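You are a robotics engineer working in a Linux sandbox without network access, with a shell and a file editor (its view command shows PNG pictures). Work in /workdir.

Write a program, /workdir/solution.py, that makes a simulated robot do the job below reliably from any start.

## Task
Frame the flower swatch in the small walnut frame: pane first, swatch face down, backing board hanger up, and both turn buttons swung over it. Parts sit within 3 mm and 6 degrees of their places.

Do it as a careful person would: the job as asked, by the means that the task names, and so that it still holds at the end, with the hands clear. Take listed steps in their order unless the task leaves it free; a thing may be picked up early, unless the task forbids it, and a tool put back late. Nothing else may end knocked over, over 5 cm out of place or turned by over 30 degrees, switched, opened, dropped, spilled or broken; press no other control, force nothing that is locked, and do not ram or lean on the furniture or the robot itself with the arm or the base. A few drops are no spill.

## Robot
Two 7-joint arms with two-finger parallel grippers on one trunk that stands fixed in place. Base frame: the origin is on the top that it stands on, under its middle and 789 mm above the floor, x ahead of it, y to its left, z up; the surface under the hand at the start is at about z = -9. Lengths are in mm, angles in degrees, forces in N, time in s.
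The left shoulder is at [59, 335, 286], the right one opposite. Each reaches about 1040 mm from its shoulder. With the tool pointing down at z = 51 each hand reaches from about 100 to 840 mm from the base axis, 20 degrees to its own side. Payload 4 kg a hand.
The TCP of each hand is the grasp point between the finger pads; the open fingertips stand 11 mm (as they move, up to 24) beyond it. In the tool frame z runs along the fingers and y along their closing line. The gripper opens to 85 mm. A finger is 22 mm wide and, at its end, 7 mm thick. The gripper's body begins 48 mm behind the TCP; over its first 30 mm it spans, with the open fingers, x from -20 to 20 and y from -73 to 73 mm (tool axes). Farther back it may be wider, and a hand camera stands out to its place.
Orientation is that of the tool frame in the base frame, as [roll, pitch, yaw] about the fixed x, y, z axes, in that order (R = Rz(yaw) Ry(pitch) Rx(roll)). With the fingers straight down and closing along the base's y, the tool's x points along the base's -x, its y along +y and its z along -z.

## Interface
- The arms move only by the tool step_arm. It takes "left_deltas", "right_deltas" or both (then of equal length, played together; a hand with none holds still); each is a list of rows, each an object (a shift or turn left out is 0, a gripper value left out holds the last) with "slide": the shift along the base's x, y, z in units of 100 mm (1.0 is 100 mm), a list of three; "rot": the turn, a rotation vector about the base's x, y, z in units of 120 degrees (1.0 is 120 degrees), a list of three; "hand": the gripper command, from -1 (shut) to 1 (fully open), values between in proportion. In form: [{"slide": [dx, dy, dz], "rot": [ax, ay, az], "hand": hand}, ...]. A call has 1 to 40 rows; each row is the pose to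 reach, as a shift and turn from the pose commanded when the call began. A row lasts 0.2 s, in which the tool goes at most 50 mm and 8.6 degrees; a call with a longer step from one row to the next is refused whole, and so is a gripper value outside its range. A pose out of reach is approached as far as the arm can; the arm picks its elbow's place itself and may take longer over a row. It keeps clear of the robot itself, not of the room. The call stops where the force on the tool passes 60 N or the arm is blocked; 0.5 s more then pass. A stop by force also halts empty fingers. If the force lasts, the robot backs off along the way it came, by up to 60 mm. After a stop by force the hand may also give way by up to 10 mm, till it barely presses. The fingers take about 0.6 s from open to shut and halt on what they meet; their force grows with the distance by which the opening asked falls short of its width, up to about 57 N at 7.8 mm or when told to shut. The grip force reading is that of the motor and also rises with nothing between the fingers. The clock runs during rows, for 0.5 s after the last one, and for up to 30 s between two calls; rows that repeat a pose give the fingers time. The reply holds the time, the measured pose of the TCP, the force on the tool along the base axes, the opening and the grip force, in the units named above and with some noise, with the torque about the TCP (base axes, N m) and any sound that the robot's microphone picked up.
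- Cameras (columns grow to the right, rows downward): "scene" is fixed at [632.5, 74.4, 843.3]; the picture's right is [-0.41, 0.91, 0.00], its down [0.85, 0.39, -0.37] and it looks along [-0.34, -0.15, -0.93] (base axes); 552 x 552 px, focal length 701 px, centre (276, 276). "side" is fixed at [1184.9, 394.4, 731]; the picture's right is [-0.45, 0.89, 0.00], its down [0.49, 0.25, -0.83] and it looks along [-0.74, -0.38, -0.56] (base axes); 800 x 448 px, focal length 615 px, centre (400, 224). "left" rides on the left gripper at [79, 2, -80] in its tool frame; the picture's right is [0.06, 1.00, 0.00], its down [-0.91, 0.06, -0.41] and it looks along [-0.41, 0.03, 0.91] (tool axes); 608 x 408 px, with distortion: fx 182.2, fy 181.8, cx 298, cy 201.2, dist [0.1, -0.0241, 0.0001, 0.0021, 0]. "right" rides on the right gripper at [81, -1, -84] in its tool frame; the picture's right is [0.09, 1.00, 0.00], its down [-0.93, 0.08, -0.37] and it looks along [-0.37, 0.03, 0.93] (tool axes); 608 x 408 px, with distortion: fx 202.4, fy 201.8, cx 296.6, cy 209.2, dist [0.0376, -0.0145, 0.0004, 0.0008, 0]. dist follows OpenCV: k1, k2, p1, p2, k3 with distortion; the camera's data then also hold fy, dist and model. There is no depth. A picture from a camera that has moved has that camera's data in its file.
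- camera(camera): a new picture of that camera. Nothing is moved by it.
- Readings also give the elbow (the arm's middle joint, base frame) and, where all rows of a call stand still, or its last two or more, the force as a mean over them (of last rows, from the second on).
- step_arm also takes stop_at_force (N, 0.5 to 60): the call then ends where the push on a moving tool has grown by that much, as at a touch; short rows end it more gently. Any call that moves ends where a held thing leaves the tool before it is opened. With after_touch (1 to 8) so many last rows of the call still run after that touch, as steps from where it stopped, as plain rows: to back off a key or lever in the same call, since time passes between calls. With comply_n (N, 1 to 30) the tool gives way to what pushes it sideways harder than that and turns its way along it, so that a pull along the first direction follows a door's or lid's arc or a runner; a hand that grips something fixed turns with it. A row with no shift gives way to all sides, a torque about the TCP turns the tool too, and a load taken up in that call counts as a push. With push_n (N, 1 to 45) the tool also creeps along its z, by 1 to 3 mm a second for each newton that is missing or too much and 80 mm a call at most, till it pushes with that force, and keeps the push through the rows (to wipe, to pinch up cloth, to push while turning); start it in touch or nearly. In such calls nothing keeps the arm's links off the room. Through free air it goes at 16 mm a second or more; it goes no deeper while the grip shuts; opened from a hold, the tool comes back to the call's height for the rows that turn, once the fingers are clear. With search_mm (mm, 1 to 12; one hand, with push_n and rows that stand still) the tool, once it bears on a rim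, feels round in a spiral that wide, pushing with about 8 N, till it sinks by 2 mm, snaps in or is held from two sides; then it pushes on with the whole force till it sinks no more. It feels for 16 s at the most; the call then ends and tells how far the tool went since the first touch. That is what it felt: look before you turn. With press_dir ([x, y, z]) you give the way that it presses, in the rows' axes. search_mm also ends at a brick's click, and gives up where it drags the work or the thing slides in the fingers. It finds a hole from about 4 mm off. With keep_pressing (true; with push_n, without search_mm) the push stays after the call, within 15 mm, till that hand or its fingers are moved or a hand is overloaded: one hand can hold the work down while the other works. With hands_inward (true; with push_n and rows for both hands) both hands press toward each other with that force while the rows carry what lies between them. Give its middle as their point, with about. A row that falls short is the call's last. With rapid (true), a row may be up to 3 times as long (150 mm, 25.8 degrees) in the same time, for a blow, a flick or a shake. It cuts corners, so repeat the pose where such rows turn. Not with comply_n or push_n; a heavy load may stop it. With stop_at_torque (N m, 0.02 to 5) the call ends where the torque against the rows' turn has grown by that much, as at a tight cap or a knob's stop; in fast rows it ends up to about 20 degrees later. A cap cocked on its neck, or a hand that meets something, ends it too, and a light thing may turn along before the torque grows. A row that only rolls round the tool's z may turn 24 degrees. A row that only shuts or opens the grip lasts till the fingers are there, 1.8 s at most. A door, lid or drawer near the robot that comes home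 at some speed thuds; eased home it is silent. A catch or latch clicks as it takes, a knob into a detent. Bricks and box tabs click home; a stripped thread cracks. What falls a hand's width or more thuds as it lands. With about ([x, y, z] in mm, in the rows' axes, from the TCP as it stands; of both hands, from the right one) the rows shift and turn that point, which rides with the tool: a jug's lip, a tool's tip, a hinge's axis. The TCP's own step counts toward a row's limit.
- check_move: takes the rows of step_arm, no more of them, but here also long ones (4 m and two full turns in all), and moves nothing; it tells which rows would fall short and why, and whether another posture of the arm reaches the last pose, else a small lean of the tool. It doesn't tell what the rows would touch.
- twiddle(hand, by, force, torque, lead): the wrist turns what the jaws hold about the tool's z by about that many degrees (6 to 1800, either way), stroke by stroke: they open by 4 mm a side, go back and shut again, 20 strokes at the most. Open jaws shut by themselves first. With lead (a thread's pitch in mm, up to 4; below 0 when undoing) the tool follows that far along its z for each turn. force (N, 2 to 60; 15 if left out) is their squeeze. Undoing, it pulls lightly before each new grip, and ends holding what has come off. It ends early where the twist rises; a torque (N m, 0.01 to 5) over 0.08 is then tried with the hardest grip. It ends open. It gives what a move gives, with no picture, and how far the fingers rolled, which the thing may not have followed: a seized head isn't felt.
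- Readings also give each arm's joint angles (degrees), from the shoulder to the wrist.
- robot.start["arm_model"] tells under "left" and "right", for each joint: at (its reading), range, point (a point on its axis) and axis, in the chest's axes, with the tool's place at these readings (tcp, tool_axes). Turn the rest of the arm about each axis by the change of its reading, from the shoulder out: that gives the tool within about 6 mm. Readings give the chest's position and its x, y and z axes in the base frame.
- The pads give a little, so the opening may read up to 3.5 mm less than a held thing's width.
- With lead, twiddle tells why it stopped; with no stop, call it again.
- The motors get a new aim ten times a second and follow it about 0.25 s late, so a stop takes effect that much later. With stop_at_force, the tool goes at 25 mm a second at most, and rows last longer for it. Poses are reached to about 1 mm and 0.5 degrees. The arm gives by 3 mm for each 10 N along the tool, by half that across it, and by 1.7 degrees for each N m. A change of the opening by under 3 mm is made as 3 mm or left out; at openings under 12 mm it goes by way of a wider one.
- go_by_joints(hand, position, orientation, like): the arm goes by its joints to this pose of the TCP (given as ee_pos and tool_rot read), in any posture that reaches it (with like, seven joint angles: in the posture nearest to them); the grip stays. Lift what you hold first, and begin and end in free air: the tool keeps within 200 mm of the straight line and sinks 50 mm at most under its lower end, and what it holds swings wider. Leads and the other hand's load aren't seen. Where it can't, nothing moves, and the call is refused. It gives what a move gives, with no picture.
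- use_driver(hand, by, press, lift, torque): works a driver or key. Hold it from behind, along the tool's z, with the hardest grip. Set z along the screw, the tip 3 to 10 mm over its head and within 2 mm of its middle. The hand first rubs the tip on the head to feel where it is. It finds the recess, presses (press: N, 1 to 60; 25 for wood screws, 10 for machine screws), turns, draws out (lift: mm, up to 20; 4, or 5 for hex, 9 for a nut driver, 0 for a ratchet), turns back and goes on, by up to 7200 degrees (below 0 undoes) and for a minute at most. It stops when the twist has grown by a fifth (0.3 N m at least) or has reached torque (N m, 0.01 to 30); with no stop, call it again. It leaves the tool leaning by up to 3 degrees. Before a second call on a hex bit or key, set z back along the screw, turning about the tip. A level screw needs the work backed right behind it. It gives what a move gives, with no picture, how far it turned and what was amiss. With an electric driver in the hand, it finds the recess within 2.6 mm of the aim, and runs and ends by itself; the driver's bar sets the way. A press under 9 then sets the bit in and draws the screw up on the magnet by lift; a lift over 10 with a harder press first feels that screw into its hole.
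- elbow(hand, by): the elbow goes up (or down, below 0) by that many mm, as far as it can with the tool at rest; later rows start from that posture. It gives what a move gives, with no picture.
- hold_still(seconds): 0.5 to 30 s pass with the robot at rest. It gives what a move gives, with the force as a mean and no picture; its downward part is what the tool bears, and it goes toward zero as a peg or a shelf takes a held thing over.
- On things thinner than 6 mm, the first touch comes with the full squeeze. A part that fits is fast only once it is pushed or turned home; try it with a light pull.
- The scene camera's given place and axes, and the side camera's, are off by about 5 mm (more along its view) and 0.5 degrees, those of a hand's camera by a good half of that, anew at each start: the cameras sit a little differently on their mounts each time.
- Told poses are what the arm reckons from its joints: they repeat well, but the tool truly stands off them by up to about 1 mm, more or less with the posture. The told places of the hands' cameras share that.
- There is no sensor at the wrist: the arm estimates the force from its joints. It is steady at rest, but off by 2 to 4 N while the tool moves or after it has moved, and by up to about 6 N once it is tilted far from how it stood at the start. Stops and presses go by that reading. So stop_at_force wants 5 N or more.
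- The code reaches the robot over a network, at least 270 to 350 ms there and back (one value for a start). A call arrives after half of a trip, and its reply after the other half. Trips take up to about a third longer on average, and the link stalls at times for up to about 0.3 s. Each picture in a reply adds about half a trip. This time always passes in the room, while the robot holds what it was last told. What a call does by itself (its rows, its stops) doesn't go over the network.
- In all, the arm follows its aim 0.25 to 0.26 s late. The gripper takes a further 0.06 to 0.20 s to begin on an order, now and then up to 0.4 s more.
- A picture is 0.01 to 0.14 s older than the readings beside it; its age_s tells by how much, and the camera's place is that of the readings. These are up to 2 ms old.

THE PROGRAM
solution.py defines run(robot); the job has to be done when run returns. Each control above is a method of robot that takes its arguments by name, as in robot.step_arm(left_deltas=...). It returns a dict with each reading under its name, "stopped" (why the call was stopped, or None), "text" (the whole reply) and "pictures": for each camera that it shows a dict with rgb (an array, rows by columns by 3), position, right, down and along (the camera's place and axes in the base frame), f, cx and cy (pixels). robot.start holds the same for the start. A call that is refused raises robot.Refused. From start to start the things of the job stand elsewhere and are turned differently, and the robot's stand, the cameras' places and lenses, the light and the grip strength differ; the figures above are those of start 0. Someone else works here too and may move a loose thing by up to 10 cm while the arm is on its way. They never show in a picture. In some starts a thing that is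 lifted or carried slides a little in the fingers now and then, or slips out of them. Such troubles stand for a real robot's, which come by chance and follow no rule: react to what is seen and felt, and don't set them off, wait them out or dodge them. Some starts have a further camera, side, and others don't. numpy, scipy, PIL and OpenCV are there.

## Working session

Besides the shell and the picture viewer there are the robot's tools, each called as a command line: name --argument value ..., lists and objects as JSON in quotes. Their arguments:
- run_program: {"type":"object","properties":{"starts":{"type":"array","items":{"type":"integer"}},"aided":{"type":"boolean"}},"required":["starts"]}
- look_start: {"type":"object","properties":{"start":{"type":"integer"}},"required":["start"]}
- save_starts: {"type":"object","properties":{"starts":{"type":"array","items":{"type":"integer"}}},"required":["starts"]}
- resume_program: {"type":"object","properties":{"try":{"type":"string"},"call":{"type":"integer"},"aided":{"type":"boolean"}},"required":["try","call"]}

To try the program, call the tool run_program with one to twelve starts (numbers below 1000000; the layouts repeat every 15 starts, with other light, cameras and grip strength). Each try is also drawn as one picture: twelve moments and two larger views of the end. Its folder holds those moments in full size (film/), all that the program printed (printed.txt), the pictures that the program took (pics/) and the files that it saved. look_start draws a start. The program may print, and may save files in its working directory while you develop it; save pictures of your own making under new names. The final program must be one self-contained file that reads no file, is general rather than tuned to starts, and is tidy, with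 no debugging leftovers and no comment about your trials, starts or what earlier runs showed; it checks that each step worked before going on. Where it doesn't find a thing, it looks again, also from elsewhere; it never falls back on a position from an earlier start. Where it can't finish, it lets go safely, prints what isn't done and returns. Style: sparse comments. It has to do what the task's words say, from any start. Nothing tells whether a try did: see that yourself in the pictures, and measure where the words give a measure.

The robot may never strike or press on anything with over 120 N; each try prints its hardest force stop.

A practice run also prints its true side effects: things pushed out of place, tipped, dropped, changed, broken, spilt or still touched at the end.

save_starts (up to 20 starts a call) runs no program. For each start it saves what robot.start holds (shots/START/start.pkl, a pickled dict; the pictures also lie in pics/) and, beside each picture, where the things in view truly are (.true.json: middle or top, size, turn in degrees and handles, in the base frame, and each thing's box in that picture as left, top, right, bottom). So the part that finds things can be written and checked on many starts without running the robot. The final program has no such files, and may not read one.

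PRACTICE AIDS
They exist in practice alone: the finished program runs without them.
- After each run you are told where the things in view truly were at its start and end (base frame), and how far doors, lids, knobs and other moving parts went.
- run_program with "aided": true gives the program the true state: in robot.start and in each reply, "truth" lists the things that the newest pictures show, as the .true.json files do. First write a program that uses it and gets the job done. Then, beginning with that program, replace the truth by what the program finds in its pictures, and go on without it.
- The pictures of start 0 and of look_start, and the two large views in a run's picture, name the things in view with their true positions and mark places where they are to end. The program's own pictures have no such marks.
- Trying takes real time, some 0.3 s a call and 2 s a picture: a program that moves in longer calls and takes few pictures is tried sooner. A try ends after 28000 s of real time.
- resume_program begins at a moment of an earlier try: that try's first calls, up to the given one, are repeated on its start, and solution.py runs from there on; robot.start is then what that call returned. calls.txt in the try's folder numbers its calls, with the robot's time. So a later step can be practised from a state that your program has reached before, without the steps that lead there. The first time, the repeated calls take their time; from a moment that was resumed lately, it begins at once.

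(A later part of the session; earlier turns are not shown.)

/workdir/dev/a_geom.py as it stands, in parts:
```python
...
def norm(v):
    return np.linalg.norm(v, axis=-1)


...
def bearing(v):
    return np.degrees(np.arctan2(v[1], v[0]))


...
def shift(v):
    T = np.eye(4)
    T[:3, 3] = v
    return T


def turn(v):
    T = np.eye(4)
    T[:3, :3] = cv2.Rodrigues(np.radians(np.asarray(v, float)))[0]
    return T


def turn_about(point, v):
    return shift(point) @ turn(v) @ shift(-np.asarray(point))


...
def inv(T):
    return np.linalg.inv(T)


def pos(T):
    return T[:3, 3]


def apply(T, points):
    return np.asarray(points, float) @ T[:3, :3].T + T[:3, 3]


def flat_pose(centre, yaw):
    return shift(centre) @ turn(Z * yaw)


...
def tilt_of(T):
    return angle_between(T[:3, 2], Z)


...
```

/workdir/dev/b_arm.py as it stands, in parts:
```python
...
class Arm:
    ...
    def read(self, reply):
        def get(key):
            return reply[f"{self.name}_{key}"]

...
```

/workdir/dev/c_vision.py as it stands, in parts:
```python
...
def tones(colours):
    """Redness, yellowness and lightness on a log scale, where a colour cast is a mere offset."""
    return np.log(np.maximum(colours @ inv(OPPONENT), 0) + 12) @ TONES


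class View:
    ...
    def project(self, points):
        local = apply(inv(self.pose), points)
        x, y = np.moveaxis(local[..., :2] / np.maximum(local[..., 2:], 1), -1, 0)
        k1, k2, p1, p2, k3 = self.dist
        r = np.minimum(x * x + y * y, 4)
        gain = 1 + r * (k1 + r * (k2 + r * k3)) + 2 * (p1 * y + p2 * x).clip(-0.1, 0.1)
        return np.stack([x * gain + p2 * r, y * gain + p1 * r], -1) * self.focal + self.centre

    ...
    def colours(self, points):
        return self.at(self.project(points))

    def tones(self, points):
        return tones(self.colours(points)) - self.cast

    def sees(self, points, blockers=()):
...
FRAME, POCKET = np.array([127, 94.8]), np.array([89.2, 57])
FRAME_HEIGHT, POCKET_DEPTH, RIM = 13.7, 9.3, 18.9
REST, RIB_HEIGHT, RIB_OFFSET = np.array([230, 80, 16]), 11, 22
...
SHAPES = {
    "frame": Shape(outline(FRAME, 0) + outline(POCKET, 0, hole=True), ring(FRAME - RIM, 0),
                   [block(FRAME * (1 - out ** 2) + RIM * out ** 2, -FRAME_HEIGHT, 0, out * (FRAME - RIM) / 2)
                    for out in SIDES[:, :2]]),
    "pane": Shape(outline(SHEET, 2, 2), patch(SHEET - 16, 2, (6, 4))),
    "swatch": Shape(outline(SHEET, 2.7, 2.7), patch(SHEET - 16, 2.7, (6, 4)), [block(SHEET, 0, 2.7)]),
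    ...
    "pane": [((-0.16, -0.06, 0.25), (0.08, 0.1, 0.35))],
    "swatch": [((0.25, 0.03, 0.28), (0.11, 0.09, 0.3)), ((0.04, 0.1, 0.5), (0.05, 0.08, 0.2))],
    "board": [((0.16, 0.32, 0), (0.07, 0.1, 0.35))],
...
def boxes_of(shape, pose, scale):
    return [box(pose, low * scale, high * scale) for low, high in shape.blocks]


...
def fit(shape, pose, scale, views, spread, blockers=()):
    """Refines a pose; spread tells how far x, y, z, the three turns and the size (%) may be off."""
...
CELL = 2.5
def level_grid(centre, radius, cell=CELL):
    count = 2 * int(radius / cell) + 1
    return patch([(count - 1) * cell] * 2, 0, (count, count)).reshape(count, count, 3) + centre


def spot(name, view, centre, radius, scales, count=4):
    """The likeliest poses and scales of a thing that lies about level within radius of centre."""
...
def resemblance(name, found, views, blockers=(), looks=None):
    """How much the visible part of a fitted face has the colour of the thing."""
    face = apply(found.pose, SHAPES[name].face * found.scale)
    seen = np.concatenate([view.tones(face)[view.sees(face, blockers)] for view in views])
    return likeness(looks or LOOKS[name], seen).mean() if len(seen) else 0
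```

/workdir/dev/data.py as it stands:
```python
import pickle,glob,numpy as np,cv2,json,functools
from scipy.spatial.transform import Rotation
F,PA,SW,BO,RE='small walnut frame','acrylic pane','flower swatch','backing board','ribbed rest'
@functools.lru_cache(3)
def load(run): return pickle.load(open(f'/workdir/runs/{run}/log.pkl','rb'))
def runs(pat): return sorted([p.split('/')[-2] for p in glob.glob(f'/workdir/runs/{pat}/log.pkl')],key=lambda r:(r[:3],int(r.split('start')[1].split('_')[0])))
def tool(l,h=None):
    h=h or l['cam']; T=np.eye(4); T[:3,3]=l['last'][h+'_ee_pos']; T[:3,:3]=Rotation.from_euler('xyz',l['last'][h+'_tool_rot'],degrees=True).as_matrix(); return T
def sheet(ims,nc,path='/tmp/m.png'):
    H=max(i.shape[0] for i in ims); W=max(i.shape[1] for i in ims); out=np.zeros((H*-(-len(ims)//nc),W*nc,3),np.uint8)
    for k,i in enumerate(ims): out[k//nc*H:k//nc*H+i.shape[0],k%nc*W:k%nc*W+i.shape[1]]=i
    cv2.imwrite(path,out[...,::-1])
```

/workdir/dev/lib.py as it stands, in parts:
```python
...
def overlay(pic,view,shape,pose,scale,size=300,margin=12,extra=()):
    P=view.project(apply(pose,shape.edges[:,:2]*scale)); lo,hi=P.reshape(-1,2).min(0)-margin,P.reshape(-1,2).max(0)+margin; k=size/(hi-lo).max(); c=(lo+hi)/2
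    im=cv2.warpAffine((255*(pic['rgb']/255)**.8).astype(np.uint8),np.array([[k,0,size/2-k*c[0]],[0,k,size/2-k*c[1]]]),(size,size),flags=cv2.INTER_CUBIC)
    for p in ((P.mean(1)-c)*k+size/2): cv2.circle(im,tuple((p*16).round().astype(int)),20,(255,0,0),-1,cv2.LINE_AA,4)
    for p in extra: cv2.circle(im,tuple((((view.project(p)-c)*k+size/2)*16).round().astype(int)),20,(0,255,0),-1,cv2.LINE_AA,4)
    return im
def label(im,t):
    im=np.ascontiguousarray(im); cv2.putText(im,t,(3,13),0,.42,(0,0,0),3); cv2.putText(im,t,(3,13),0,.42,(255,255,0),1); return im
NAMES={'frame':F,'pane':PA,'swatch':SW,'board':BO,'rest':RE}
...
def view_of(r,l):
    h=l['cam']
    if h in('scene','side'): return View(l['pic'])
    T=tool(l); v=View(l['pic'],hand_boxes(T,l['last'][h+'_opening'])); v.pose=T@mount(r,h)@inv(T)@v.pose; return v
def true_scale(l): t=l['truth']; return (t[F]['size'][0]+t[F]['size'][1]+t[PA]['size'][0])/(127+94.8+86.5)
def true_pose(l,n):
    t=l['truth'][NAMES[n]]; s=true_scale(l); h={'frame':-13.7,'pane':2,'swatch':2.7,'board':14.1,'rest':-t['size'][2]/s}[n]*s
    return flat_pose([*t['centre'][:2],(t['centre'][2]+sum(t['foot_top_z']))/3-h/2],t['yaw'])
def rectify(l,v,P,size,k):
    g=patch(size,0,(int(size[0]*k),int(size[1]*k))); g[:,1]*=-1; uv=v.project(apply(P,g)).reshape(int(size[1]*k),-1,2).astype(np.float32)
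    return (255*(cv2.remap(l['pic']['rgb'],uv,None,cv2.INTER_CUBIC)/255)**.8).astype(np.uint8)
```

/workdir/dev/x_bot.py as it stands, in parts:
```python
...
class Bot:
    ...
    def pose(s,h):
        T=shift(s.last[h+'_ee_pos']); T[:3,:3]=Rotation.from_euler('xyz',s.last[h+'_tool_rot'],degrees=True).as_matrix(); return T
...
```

View /tmp/m.png

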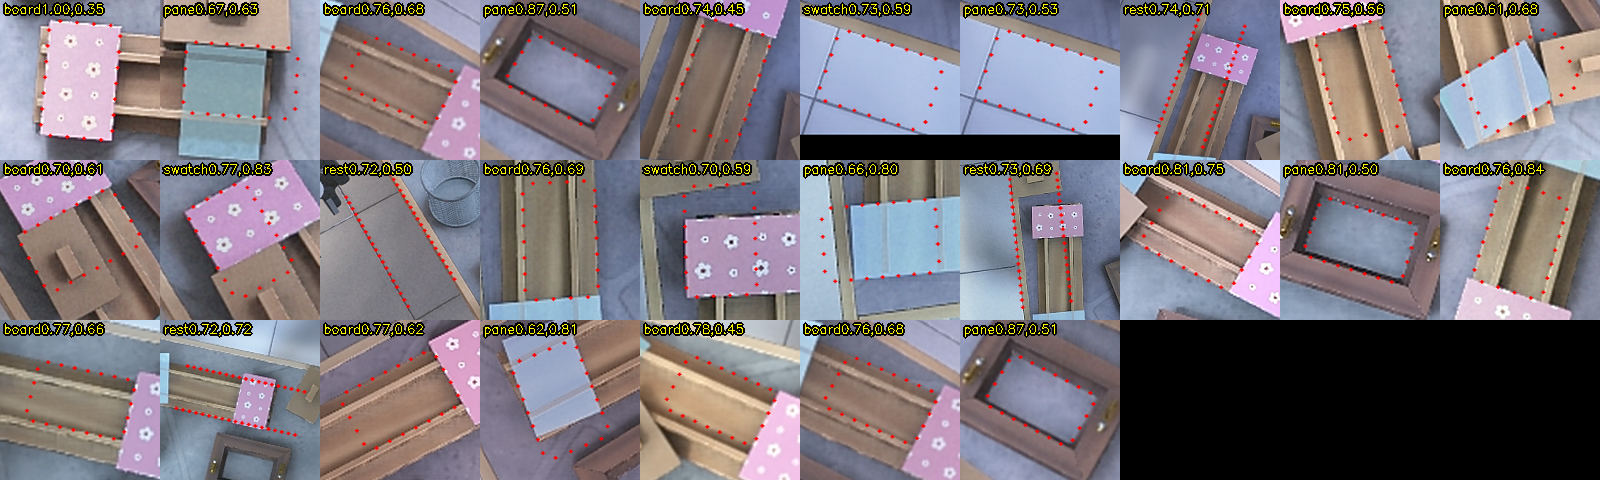

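```bash
cd /workdir/dev; cat > /tmp/t3.py <<'E'
import sys,time; sys.path.insert(0,'/workdir/dev')
exec(open('/workdir/dev/lib.py').read())
def pairs(L,tag):
    I=[i for i,l in enumerate(L) if l['tag']==tag and l['cam'] in('left','right')]
    return [(L[a],L[b]) for a,b in zip(I[::2],I[1::2])]
SEAT={'pane':-9.3,'swatch':-7.3,'board':-4.6}
ims=[]
for r in runs('00[67]*'):
    L=load(r)
    for tag,n in (('frame','pane'),('pane in','pane'),('pane in','swatch'),('swatch seated','swatch'),('swatch seated','board'),('board in','board')):
        for p in pairs(L,tag):
            V=[view_of(r,l) for l in p]; l=p[1]; s=true_scale(l)
            f=fit(SHAPES['frame'],true_pose(l,'frame'),s,V,[3,3,3,0,0,3,0]); bl=boxes_of(SHAPES['frame'],f.pose,s)
            seat=f.pose@shift(Z*SEAT[n]*s); H=[seat]
            for k,out in enumerate(SIDES):
                ln=SHEET[k%2]*s; H.append(seat@shift(out*4)@turn_about(-out*ln/2,np.cross(out,Z)*np.degrees(np.arctan(-SEAT[n]*s/(ln-3)))))
            fs=[fit(SHAPES[n],h,s,V,[2.5,2.5,.8,1.5,1.5,2,0],bl) for h in H]
            b=max(fs,key=lambda g:g.support); rel=inv(seat)@b.pose; T=inv(true_pose(l,'frame')@shift(Z*SEAT[n]*s))@true_pose(l,n)
            there=norm(pos(T))<20
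            if there or b.support>.6: print(f'{r:12}{tag:14}{n:7} F{f.support:.2f}',np.array([g.support for g in fs]),f'sh{b.shown:.2f} res{resemblance(n,b,V,bl):.2f}',np.round(pos(rel),1),round(tilt_of(rel),1),'| true',(np.round(pos(T),1),l['truth'][NAMES[n]]['tilt']) if there else '-',np.median(V[0].tones(apply(b.pose,SHAPES[n].face)),0) if n=='swatch' and there else '')
            if there: ims.append(label(overlay(p[0]['pic'],V[0],SHAPES[n],b.pose,s,200,25),r[9:]+n))
sheet(ims,8)
E
python /tmp/t3.py
```

```text
006_start3  pane in       pane    F0.84 [0.85 0.83 0.58 0.84 0.8 ] sh0.84 res0.89 [-0.2 -0.3  0.8] 0.9 | true (array([ 0. ,  0. , -0.5]), 0) 
006_start3  pane in       swatch  F0.84 [0.85 0.83 0.58 0.83 0.79] sh0.84 res0.05 [-0.2 -0.3 -1.7] 1.0 | true - 
006_start3  swatch seated swatch  F0.78 [0.82 0.81 0.68 0.81 0.81] sh1.00 res0.84 [-0.7  0.4  0.6] 1.5 | true (array([-1.3,  0.4, -0.2]), 180) [0.03 0.16 0.36]
006_start3  swatch seated board   F0.78 [0.82 0.82 0.69 0.82 0.8 ] sh1.00 res0.24 [-0.6  0.2 -2.8] 0.5 | true - 
006_start3  board in      board   F0.69 [0.94 0.94 0.83 0.94 0.94] sh1.00 res0.87 [-0.1 -0.1  0.4] 1.3 | true (array([-0.9, -0.5, -0.4]), 0) 
006_start14 frame         pane    F0.78 [0.8  0.43 0.39 0.44 0.33] sh0.41 res0.28 [ 4.5  4.9 -0.8] 1.1 | true - 
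006_start76 frame         pane    F0.83 [0.94 0.36 0.36 0.35 0.75] sh0.41 res0.30 [-5.5 -5.3 -3.3] 2.2 | true - 
007_start0  frame         pane    F0.77 [0.92 0.39 0.5  0.34 0.63] sh0.41 res0.41 [-5.6 -5.2 -3.2] 3.0 | true - 
007_start2  frame         pane    F0.82 [0.93 0.4  0.35 0.3  0.32] sh0.41 res0.32 [-5.5  5.4 -2.1] 2.4 | true - 
007_start4  frame         pane    F0.83 [0.96 0.44 0.5  0.42 0.33] sh0.41 res0.46 [ 5.  5. -2.] 1.8 | true - 
007_start5  frame         pane    F0.76 [0.95 0.45 0.35 0.44 0.33] sh0.41 res0.38 [-5.5  5.4 -2.9] 2.2 | true - 
007_start5  pane in       pane    F0.75 [0.96 0.55 0.94 0.97 0.95] sh0.91 res0.61 [-1.9 -0.6  5. ] 6.3 | true (array([-1.4, -0.1,  4.5]), 6) 
007_start5  pane in       swatch  F0.75 [0.96 0.95 0.95 0.96 0.95] sh0.89 res0.01 [-2.  -0.6  2.4] 6.2 | true - 
007_start5  swatch seated swatch  F0.74 [0.98 0.74 0.96 0.96 0.91] sh0.84 res0.01 [-1.9 -0.7  2.2] 6.2 | true - 
007_start5  swatch seated board   F0.74 [0.94 0.93 0.93 0.94 0.92] sh0.93 res0.00 [-2.2 -0.7 -1.2] 5.7 | true - 
007_start5  board in      board   F0.66 [0.9  0.88 0.88 0.89 0.88] sh1.00 res0.82 [-0.2 -0.5  2.5] 6.0 | true (array([ 0.8, -0.6,  1.7]), 6) 
007_start6  frame         pane    F0.77 [0.81 0.54 0.35 0.31 0.27] sh0.41 res0.27 [ 5.5 -5.8 -3.3] 2.9 | true - 
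007_start6  pane in       pane    F0.78 [0.96 0.96 0.94 0.96 0.68] sh0.89 res0.95 [ 0.2 -0.2  0.5] 0.4 | true (array([0. , 0. , 0.2]), 0) 
007_start6  pane in       swatch  F0.78 [0.96 0.95 0.95 0.56 0.68] sh0.89 res0.06 [ 0.2 -0.2 -2.2] 0.7 | true - 
007_start6  swatch seated swatch  F0.70 [0.91 0.9  0.9  0.91 0.9 ] sh1.00 res0.85 [-0.6 -0.7  0.7] 1.3 | true (array([-0.9,  0.5,  0.1]), 180) [-0.01  0.12  0.48]
007_start6  swatch seated board   F0.70 [0.93 0.93 0.92 0.93 0.92] sh1.00 res0.14 [-0.6 -0.5 -2.9] 0.3 | true - 
007_start6  board in      board   F0.68 [0.99 0.99 0.98 0.98 0.98] sh1.00 res0.87 [ 0.6 -0.6  0.6] 0.5 | true (array([ 0.9, -0.5,  0.3]), 0) 
007_start7  frame         pane    F0.81 [0.91 0.47 0.8  0.47 0.57] sh0.41 res0.30 [ 5.2  5.2 -2.8] 2.9 | true - 
007_start7  pane in       pane    F0.79 [0.97 0.97 0.96 0.98 0.93] sh0.91 res0.91 [-1.5  0.7  4.6] 6.0 | true (array([-1.2,  0.7,  4.4]), 6) 
007_start7  pane in       swatch  F0.79 [0.97 0.96 0.96 0.98 0.95] sh0.89 res0.06 [-1.6  0.7  2.1] 5.9 | true - 
007_start8  frame         pane    F0.83 [0.97 0.49 0.53 0.51 0.42] sh0.41 res0.39 [-5.8  5.3 -2.2] 2.0 | true - 
007_start8  pane in       pane    F0.83 [0.98 0.92 0.94 0.99 0.97] sh0.93 res0.96 [-2.  -0.4  4.4] 6.4 | true (array([-1.4, -0.2,  4.4]), 6) 
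007_start8  pane in       swatch  F0.83 [0.99 0.86 0.96 0.98 0.97] sh0.82 res0.06 [-2.3 -0.4  1.5] 5.1 | true - 
007_start8  swatch seated swatch  F0.81 [0.99 0.96 0.97 0.98 0.94] sh0.84 res0.05 [-2.2 -0.6  1.5] 5.7 | true - 
007_start8  swatch seated board   F0.81 [0.99 0.97 0.98 0.99 0.97] sh0.93 res0.00 [-2.2 -0.5 -1.6] 5.7 | true - 
007_start8  board in      board   F0.71 [0.92 0.92 0.8  0.93 0.93] sh1.00 res0.87 [-1.6  0.   2.3] 6.7 | true (array([-0. ,  0. ,  1.6]), 6) 
007_start9  frame         pane    F0.82 [0.97 0.48 0.58 0.46 0.4 ] sh0.41 res0.35 [-5.6  5.5 -2. ] 1.9 | true - 
007_start9  pane in       pane    F0.81 [0.75 0.96 0.51 0.96 0.98] sh1.00 res0.95 [-0.5 -2.   5.3] 10.5 | true (array([-0.3, -2. ,  4.5]), 10) 
007_start9  pane in       swatch  F0.81 [0.91 0.96 0.53 0.95 0.97] sh1.00 res0.10 [-0.5 -2.1  2.8] 11.0 | true - 
007_start12 frame         pane    F0.73 [0.64 0.3  0.37 0.33 0.27] sh0.59 res0.30 [ 1.3  5.3 -1.7] 1.5 | true - 
007_start12 pane in       pane    F0.78 [0.98 0.96 0.92 0.96 0.67] sh0.84 res0.93 [-0.   0.1  0.6] 0.4 | true (array([ 0. ,  0. , -0.6]), 0) 
007_start12 pane in       swatch  F0.78 [0.98 0.95 0.9  0.95 0.64] sh0.82 res0.08 [-0.1  0.1 -1.8] 0.7 | true - 
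007_start12 swatch seated swatch  F0.78 [0.98 0.96 0.87 0.94 0.61] sh0.84 res0.09 [-0.1  0.2 -1.8] 0.1 | true - 
007_start12 swatch seated board   F0.78 [0.94 0.69 0.71 0.72 0.63] sh0.91 res0.00 [ 0.1  0.2 -4.8] 1.2 | true - 
007_start13 frame         pane    F0.80 [0.8  0.52 0.39 0.38 0.53] sh0.41 res0.40 [-4.9  4.9 -0.7] 1.3 | true - 
007_start13 pane in       pane    F0.86 [0.95 0.98 0.92 0.94 0.96] sh0.91 res0.89 [ 1.4 -0.7  4.8] 6.0 | true (array([ 1.3, -0.6,  4.3]), 6) 
007_start13 pane in       swatch  F0.86 [0.98 0.98 0.95 0.95 0.96] sh0.86 res0.05 [ 1.5 -0.7  2.5] 6.1 | true - 
007_start13 swatch seated swatch  F0.69 [0.64 0.96 0.89 0.96 0.95] sh1.00 res0.74 [ 1.8 -6.7  8.3] 0.9 | true (array([ 1.7, -6.9,  6.8]), 179) [0.03 0.19 0.46]
007_start13 swatch seated board   F0.69 [0.95 0.96 0.96 0.96 0.96] sh1.00 res0.37 [ 1.9 -6.8  5.1] 0.7 | true - 
007_start13 board in      board   F0.61 [0.63 0.86 0.64 0.82 0.89] sh1.00 res0.88 [-0.5 -0.2  6.5] 10.0 | true (array([-1.3,  0.6,  5.8]), 11) 
007_start14 frame         pane    F0.75 [0.83 0.42 0.41 0.45 0.37] sh0.41 res0.27 [ 4.9  5.  -1.9] 4.4 | true - 
007_start14 pane in       pane    F0.84 [0.99 0.97 0.95 0.97 0.95] sh0.84 res0.75 [0.4 0.2 0.6] 0.3 | true (array([1. , 0.3, 0. ]), 0) 
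007_start14 pane in       swatch  F0.84 [0.98 0.95 0.69 0.96 0.93] sh0.84 res0.03 [ 0.5  0.2 -1.7] 0.5 | true - 
007_start76 frame         pane    F0.81 [0.92 0.34 0.42 0.28 0.73] sh0.41 res0.30 [-5.3 -5.3 -2.7] 3.9 | true - 
007_start76 pane in       pane    F0.78 [0.99 0.98 0.66 0.98 0.93] sh0.84 res0.93 [ 0.3 -0.3  0.8] 0.3 | true (array([0. , 0. , 0.1]), 0) 
007_start76 pane in       swatch  F0.78 [0.99 0.98 0.66 0.98 0.92] sh0.84 res0.09 [ 0.3 -0.3 -1.8] 0.5 | true - 
007_start76 swatch seated swatch  F0.84 [0.89 0.87 0.85 0.53 0.62] sh0.91 res0.34 [ 0.2 -0.2 -1.7] 1.5 | true - 
007_start76 swatch seated board   F0.84 [0.91 0.89 0.89 0.56 0.63] sh0.98 res0.05 [ 0.3 -0.1 -5.1] 0.8 | true - 
```

View /tmp/m.png

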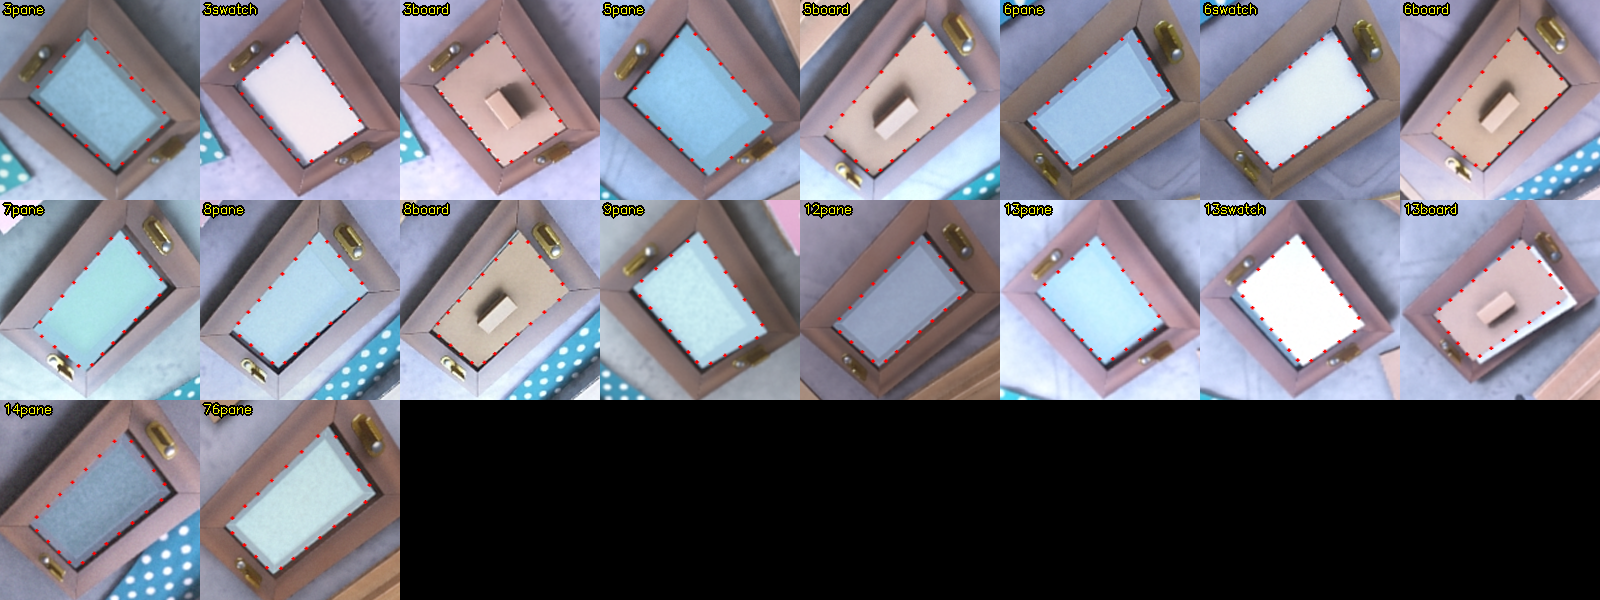

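```bash
cd /workdir/dev; sed -i 's/((0.04, 0.1, 0.5), (0.05, 0.08, 0.2))/((0.03, 0.14, 0.45), (0.06, 0.1, 0.2))/' c_vision.py; cat >> lib.py <<'E'
def pairs(L,tag):
    I=[i for i,l in enumerate(L) if l['tag']==tag and l['cam'] in('left','right')]
    return [(L[a],L[b]) for a,b in zip(I[::2],I[1::2])]
E
cat > /tmp/t4.py <<'E'
import sys,time; sys.path.insert(0,'/workdir/dev')
exec(open('/workdir/dev/lib.py').read())
ims=[]
for r in runs('00[67]*'):
    L=load(r)
    for p in pairs(L,'board')[:1]:
        V=[view_of(r,l) for l in p]; l=p[1]; s=true_scale(l); P=true_pose(l,'board'); t=time.time()
        c=[fit(SHAPES['board'],q,sc,V,[5,5,8,10,10,4,4]) for q,sc,_ in spot('board',V[0],np.array([*P[:2,3],8]),130,(.94,.99,1.04),3)]
        b=max(c,key=lambda f:f.support**4*resemblance('board',f,V))
        print(r,np.array([f.support for f in c]),pos(b.pose@shift(Z*7))-l['truth'][BO]['centre'],round(tilt_of(b.pose),1),l['truth'][BO]['tilt'],round(b.scale/s,3),round(time.time()-t,1))
    for tag in('board in','done'):
        for p in pairs(L,tag):
            V=[view_of(r,l) for l in p]; l=p[1]; s=true_scale(l); f=fit(SHAPES['frame'],true_pose(l,'frame'),s,V,[3,3,3,0,0,3,0])
            for k in(0,180):
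                for l,v in zip(p,V): ims.append(rectify(l,v,f.pose@turn(Z*k)@shift([50*s,5,2]),(50,50),3))
sheet(ims,12)
E
python /tmp/t4.py
```

```text
006_start3 [0.63 0.99 0.67] [-1.14 -0.9   0.52] 24.6 24 0.998 0.1
006_start14 [0.96 0.96 0.5 ] [-0.2  -0.34  0.62] 1.7 2 1.005 0.1
007_start0 [0.91 0.67 0.55] [-0.18  1.52  1.25] 1.2 0 0.999 0.1
007_start2 [0.98 0.97 0.46] [-0.29  0.69 -0.76] 3.3 2 1.008 0.1
007_start4 [0.99 0.58 0.45] [0.13 0.07 1.49] 6.3 6 1.003 0.1
007_start5 [0.96 0.54 0.35] [0.93 0.67 1.48] 1.7 2 1.001 0.1
007_start6 [0.93 0.72 0.93] [-0.65  0.16 -0.23] 0.4 0 1.0 0.1
007_start7 [0.91 0.68 0.56] [1.35 0.57 0.31] 17.3 19 1.004 0.1
007_start8 [0.94 0.94 0.94] [-0.   -0.86  1.7 ] 17.5 17 1.002 0.1
007_start12 [0.96 0.96 0.31] [ 0.23 -0.87  0.25] 2.3 2 1.002 0.1
007_start13 [0.96 0.94 0.62] [0.17 0.08 0.08] 3.6 4 1.008 0.1
007_start14 [0.96 0.96 0.53] [ 0.01 -0.55  0.33] 1.8 2 1.006 0.1
007_start76 [0.99 0.99 0.19] [-0.4  -0.69  1.45] 0.7 1 0.995 0.1
```

View /tmp/m.png

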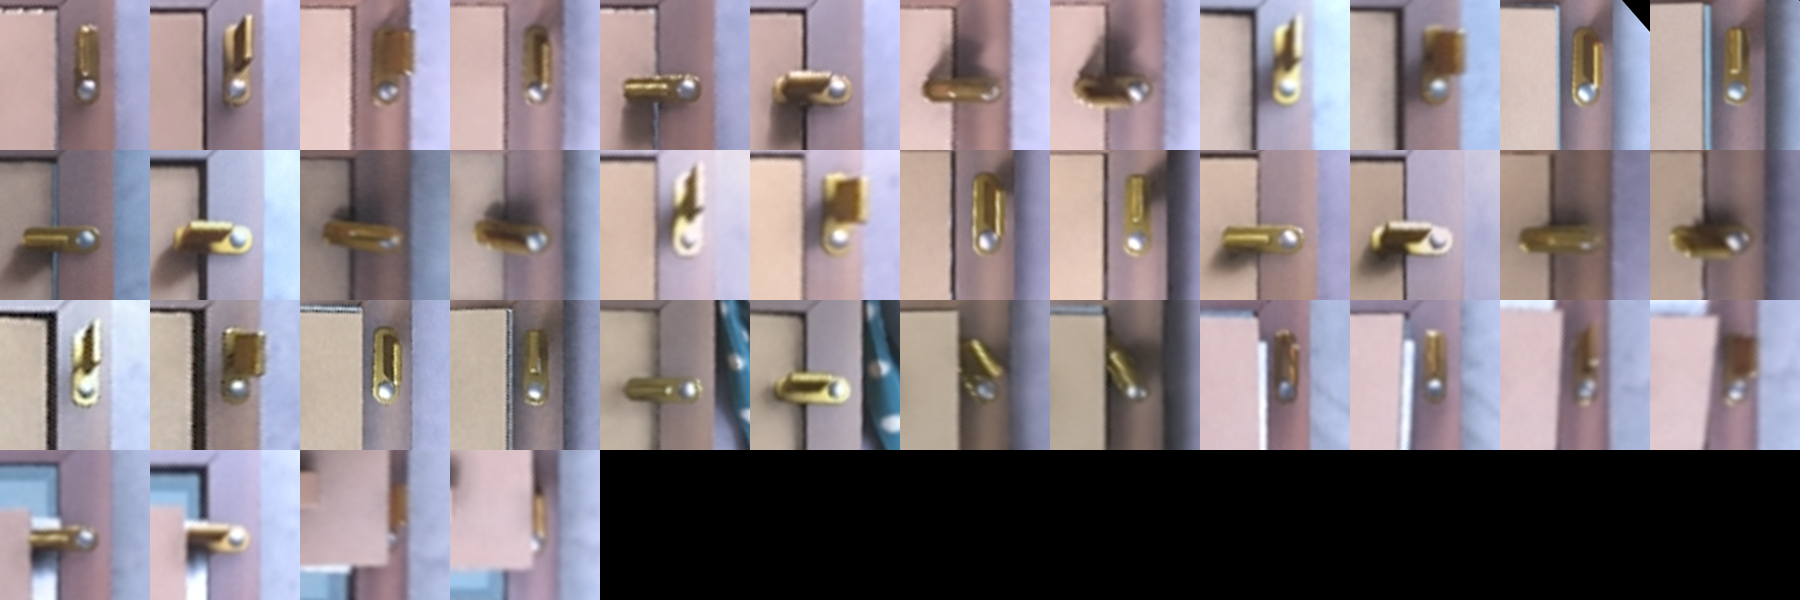

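```bash
cd /workdir/dev; cat >> c_vision.py <<'E'


def button_pose(frame, scale, end, angle):
    """Origin at the screw, x along the button; angle 0 lies along the rim, 90 over the pocket."""
    return frame @ turn(Z * 180 * end) @ shift(X * PIVOT * scale) @ turn(Z * (90 + angle))


def button_angle(frame, scale, end, views):
    angles = np.arange(-135, 225, 2)
    fin = np.array([[x, 0, z] for x in (8, 11, 14, 17) for z in (2, 5, 8, 11)]) * scale
    points = np.array([apply(button_pose(frame, scale, end, angle), fin) for angle in angles])
    seen = np.array([view.sees(points) for view in views])
    brass = np.array([view.tones(points) @ [-0.5, 1, 0] for view in views])
    brass = np.sum(brass * seen, (0, 2)) / (seen.sum((0, 2)) + 1)
    weights = np.maximum(brass - 0.6 * brass.max() - 0.4 * np.median(brass), 1e-9)
    return np.average(angles, weights=weights * (np.abs(angles - angles[brass.argmax()]) < 30))


def tall_points(views, centre, radius):
    """Points well above the table where the edges of several views agree."""
    levels = np.arange(-6, 215, 6)
    grid, agreement = level_grid(centre, radius), []
    for level in levels:
        total = count = 0
        for view in views:
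            grey = cv2.GaussianBlur(np.log(view.colours(grid + Z * level)[..., 0] + 20), (0, 0), 0.8)
            slope = np.dstack(np.gradient(grey))
            seen = view.sees(grid[::4, ::4] + Z * level).astype(np.uint8)
            seen = cv2.resize(cv2.erode(seen, None), grey.shape, interpolation=cv2.INTER_NEAREST)
            total, count = total + slope * (seen / np.hypot(norm(slope), 0.012))[..., None], count + seen
        agreement.append(cv2.blur((norm(total) ** 2 - count) / (count * (count - 1.0) + 3), (9, 9)))
    best, level = np.max(agreement, 0), levels[np.argmax(agreement, 0)]
    return grid, best, level
E
sed -i 's/^FRAME_HEIGHT, POCKET_DEPTH, RIM = 13.7, 9.3, 18.9/FRAME_HEIGHT, RIM, PIVOT = 13.7, 18.9, 54/' c_vision.py
cat > /tmp/t5.py <<'E'
import sys,time; sys.path.insert(0,'/workdir/dev')
exec(open('/workdir/dev/lib.py').read())
ims=[]
for r in runs('00[67]*'):
    L=load(r); o=r
    for tag in('frame0','pane in','board in','done'):
        for p in pairs(L,tag):
            V=[view_of(r,l) for l in p]; l=p[1]; s=true_scale(l); f=fit(SHAPES['frame'],true_pose(l,'frame'),s,V,[3,3,3,0,0,3,0])
            o+=f" {tag} {[round(button_angle(f.pose,s,e,V)) for e in(0,1)]}"
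            if tag=='done': o+=str([l['truth'][n+' turn button']['now'] for n in('left','right')])
    print(o)
    V=[view_of(r,l) for l in L if l['tag']=='overview']
    if V:
        l=L[2]; c=(pos(true_pose(l,'frame'))+pos(true_pose(l,'rest')))/2; c[2]=l['truth'][F]['foot_top_z'][0]; t=time.time()
        g,b,lv=tall_points(V,c,380); 
        im=cv2.applyColorMap(np.clip(lv*1.1+20,0,255).astype(np.uint8),cv2.COLORMAP_JET)[...,::-1]*np.clip((b-.1)*4,0,1)[...,None]
        im=np.ascontiguousarray(im.astype(np.uint8))
        for n,tt in L[-1]['truth'].items():
            if tt.get('foot_top_z',[0,0])[1]>45: cv2.circle(im,tuple(((np.array(tt['centre'])-g[0,0])[:2]/CELL).astype(int)),int(tt['size'][0]/2/CELL)+6,(255,255,255),1)
        ims.append(label(im,r+f' {time.time()-t:.0f}s'))
sheet(ims,6)
E
python /tmp/t5.py
```

```text
006_start3 frame0 [4, 1] pane in [-1, 4] board in [0, 5] done [88, 91][90.0, 90.1]
006_start14 frame0 [5, 1]
006_start76 frame0 [2, -2]
007_start0 frame0 [6, 0]
007_start2 frame0 [0, 9]
007_start4 frame0 [-1, 4]
007_start5 frame0 [0, 3] pane in [0, 4] board in [5, 3] done [87, 83][82.3, 88.9]
007_start6 frame0 [-1, 5] pane in [-2, 0] board in [5, 4] done [91, 89][90.0, 89.2]
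007_start7 frame0 [5, 1] pane in [1, 5]
007_start8 frame0 [1, 4] pane in [5, 3] board in [6, 4] done [91, 31][32.6, 89.1]
007_start9 frame0 [1, 4] pane in [1, 6]
007_start12 frame0 [2, 4] pane in [-2, 3]
007_start13 frame0 [2, 5] pane in [3, 6] board in [0, 4] done [89, -1][2.7, 90.0]
007_start14 frame0 [4, 1] pane in [5, 1]
007_start76 frame0 [1, -2] pane in [1, -2]
```

View /tmp/m.png

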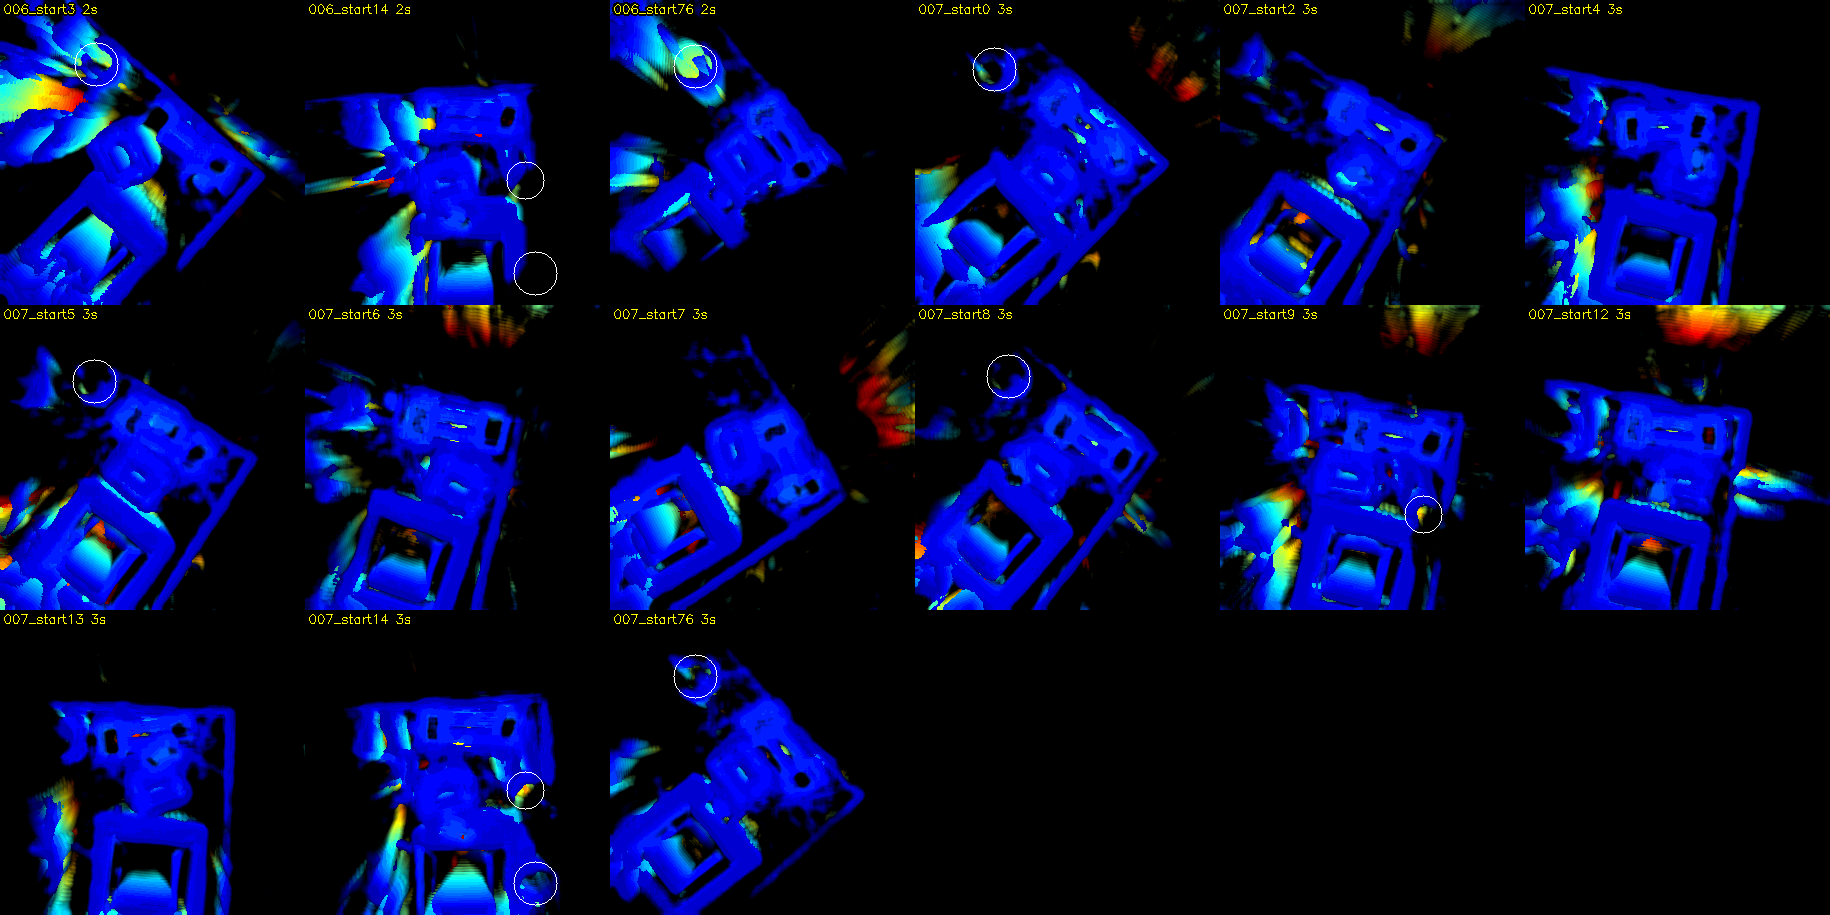

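```bash
cd /workdir/dev; cat > /tmp/t6.py <<'E'
import sys,time; sys.path.insert(0,'/workdir/dev')
exec(open('/workdir/dev/lib.py').read())
ims=[]
for r in ['007_start0','007_start5','007_start8','007_start9','007_start14','007_start76']:
    L=load(r); V=[l for l in L if l['tag']=='overview']
    for n,tt in L[-1]['truth'].items():
        if tt.get('foot_top_z',[0,0])[1]>45:
            for l in [L[0]]+V:
                v=view_of(r,l); c=v.project(np.array(tt['centre'])); k=1.1 if l is L[0] else 1.5
                ims.append(cv2.warpAffine(l['pic']['rgb'],np.array([[k,0,75-k*c[0]],[0,k,75-k*c[1]]]),(150,150),flags=cv2.INTER_CUBIC))
sheet(ims,12)
import json
for s in range(20):
    T={}
    for f in glob.glob(f'/workdir/shots/{s}/pics/*.true.json'):
        d=json.load(open(f)); d=d if isinstance(d,list) else d.get('things',d)
        for t in d: T[t['name']]=t
    R=flat_pose(T[RE]['centre'],bearing(np.subtract(T[PA]['centre'],T[SW]['centre']))) if all(k in T for k in(RE,PA,SW)) else None
    if R is not None: print(s,[(n,apply(inv(R),t['centre'])[:2].round(),{k.split()[-1]:round(norm(np.subtract(T[k]['centre'],t['centre'])[:2])) for k in(F,PA,SW,BO) if k in T}) for n,t in T.items() if t.get('foot_top_z',[0,0])[1]>45])
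E
python /tmp/t6.py
```

```text
0 [('pen pot', array([-266.,   45.]), {'frame': 302, 'pane': 367, 'swatch': 182, 'board': 365})]
1 [('pen pot', array([-277.,   70.]), {'frame': 267, 'pane': 370, 'swatch': 208, 'board': 338})]
2 []
3 [('pen pot', array([-298.,  -32.]), {'frame': 243, 'pane': 395, 'swatch': 206, 'board': 401})]
4 []
5 [('pen pot', array([-225.,  -28.]), {'frame': 262, 'pane': 312, 'swatch': 136, 'board': 204})]
6 []
7 []
8 [('pen pot', array([-263.,  -36.]), {'frame': 251, 'pane': 351, 'swatch': 183, 'board': 227})]
9 [('glue bottle', array([ 97., 175.]), {'frame': 212, 'pane': 176, 'swatch': 257, 'board': 352})]
10 []
11 [('pen pot', array([-251.,   -9.]), {'frame': 344, 'pane': 339, 'swatch': 166, 'board': 326})]
12 []
13 []
14 [('glue bottle', array([142., 153.]), {'frame': 202, 'pane': 162, 'swatch': 282, 'board': 195}), ('pen pot', array([169., 385.]), {'frame': 318, 'pane': 395, 'swatch': 469, 'board': 242})]
15 [('pen pot', array([-266.,   45.]), {'frame': 302, 'pane': 367, 'swatch': 182, 'board': 365})]
16 [('pen pot', array([-277.,   70.]), {'frame': 267, 'pane': 370, 'swatch': 208, 'board': 338})]
17 []
18 [('pen pot', array([-298.,  -32.]), {'frame': 243, 'pane': 395, 'swatch': 206, 'board': 401})]
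19 []
```

View /tmp/m.png

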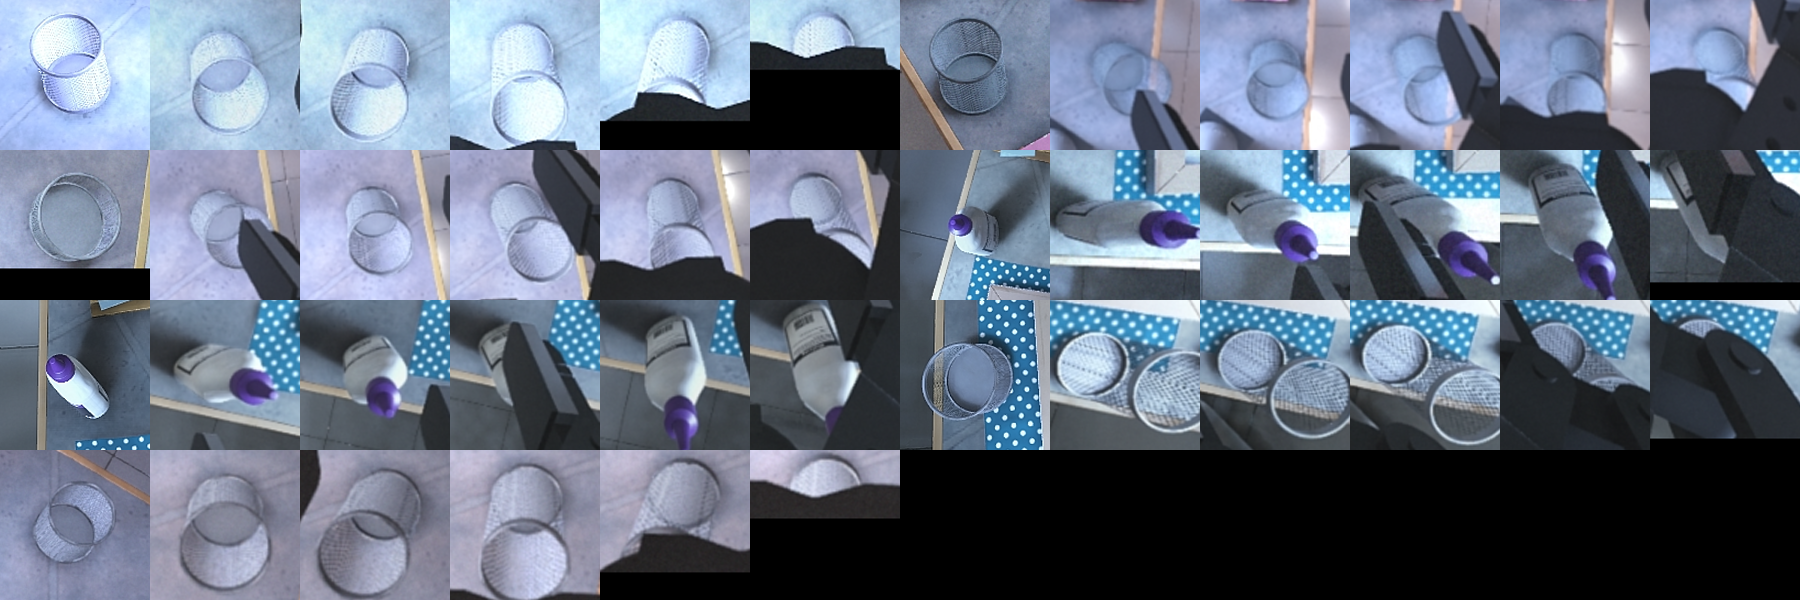

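```bash
cd /workdir/dev; python - <<'E'
s=open('c_vision.py').read()
s=s[:s.index('def tall_points')]+'''def tall_points(view, others, table):
    """Points well above the table that a view and its neighbours agree on."""
    def detail(source, points):
        grey = np.log(source.colours(points)[..., 0] + 20)
        return cv2.GaussianBlur(grey, (0, 0), 0.7) - cv2.GaussianBlur(grey, (0, 0), 2.5)

    def around(values):
        return cv2.blur(values, (9, 9))

    def clear(source, points):
        seen = cv2.erode(source.sees(points[::4, ::4]).astype(np.uint8), None)
        return cv2.resize(seen, points.shape[:2], interpolation=cv2.INTER_NEAREST)

    eye = pos(view.pose)
    grid = level_grid([*eye[:2], table], 420)
    own, agreement = detail(view, grid), []
    shares = 1 / np.arange(0.27, 2.6, 0.03)
    for share in shares:
        points, scores = eye + (grid - eye) * share, []
        for other in others:
            theirs = detail(other, points)
            scores.append(clear(other, points) * around(own * theirs) / np.sqrt(around(theirs ** 2) + 2e-5))
        agreement.append(np.mean(scores, 0) * (np.min(scores, 0) > 0) if share < 0.9 else np.max(scores, 0))
    agreement = np.array(agreement) * clear(view, grid) / np.sqrt(around(own ** 2) + 2e-5)
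    tall = agreement.max(0) > np.maximum(agreement[shares >= 0.9].max(0) + 0.12, 0.55)
    labels, _ = ndimage.label(tall)
    tall &= np.bincount(labels.ravel())[labels] >= 12
    return eye + (grid[tall] - eye) * shares[agreement.argmax(0)[tall], None]
'''
open('c_vision.py','w').write(s)
E
cat > /tmp/t5.py <<'E'
import sys,time; sys.path.insert(0,'/workdir/dev')
exec(open('/workdir/dev/lib.py').read())
ims=[]
for r in runs('007*'):
    L=load(r); V=[view_of(r,l) for l in L if l['tag']=='overview']
    l=L[2]; c=(pos(true_pose(l,'frame'))+pos(true_pose(l,'rest')))/2; c[2]=l['truth'][F]['foot_top_z'][0]; t=time.time()
    P=np.vstack([tall_points(V[k],[V[k-1],V[k+1]],c[2]) for k in(1,2,3)])
    im=np.ascontiguousarray(rectify(L[0],view_of(r,L[0]),shift(c),(800,800),.375)//2); px=lambda p:(int(150+(p[0]-c[0])*.375),int(150-(p[1]-c[1])*.375))
    for p in P: cv2.circle(im,px(p),0,[int(x) for x in cv2.applyColorMap(np.uint8([[min(255,p[2]*1.1+20)]]),cv2.COLORMAP_JET)[0,0,::-1]])
    for n,tt in L[-1]['truth'].items():
        if tt.get('foot_top_z',[0,0])[1]>45: cv2.circle(im,px(tt['centre']),int(tt['size'][0]/2*.375)+6,(255,255,255),1)
    ims.append(label(im,r+f' {time.time()-t:.0f}s'))
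sheet(ims,6)
E
python /tmp/t5.py
```

```text
(no output)
```

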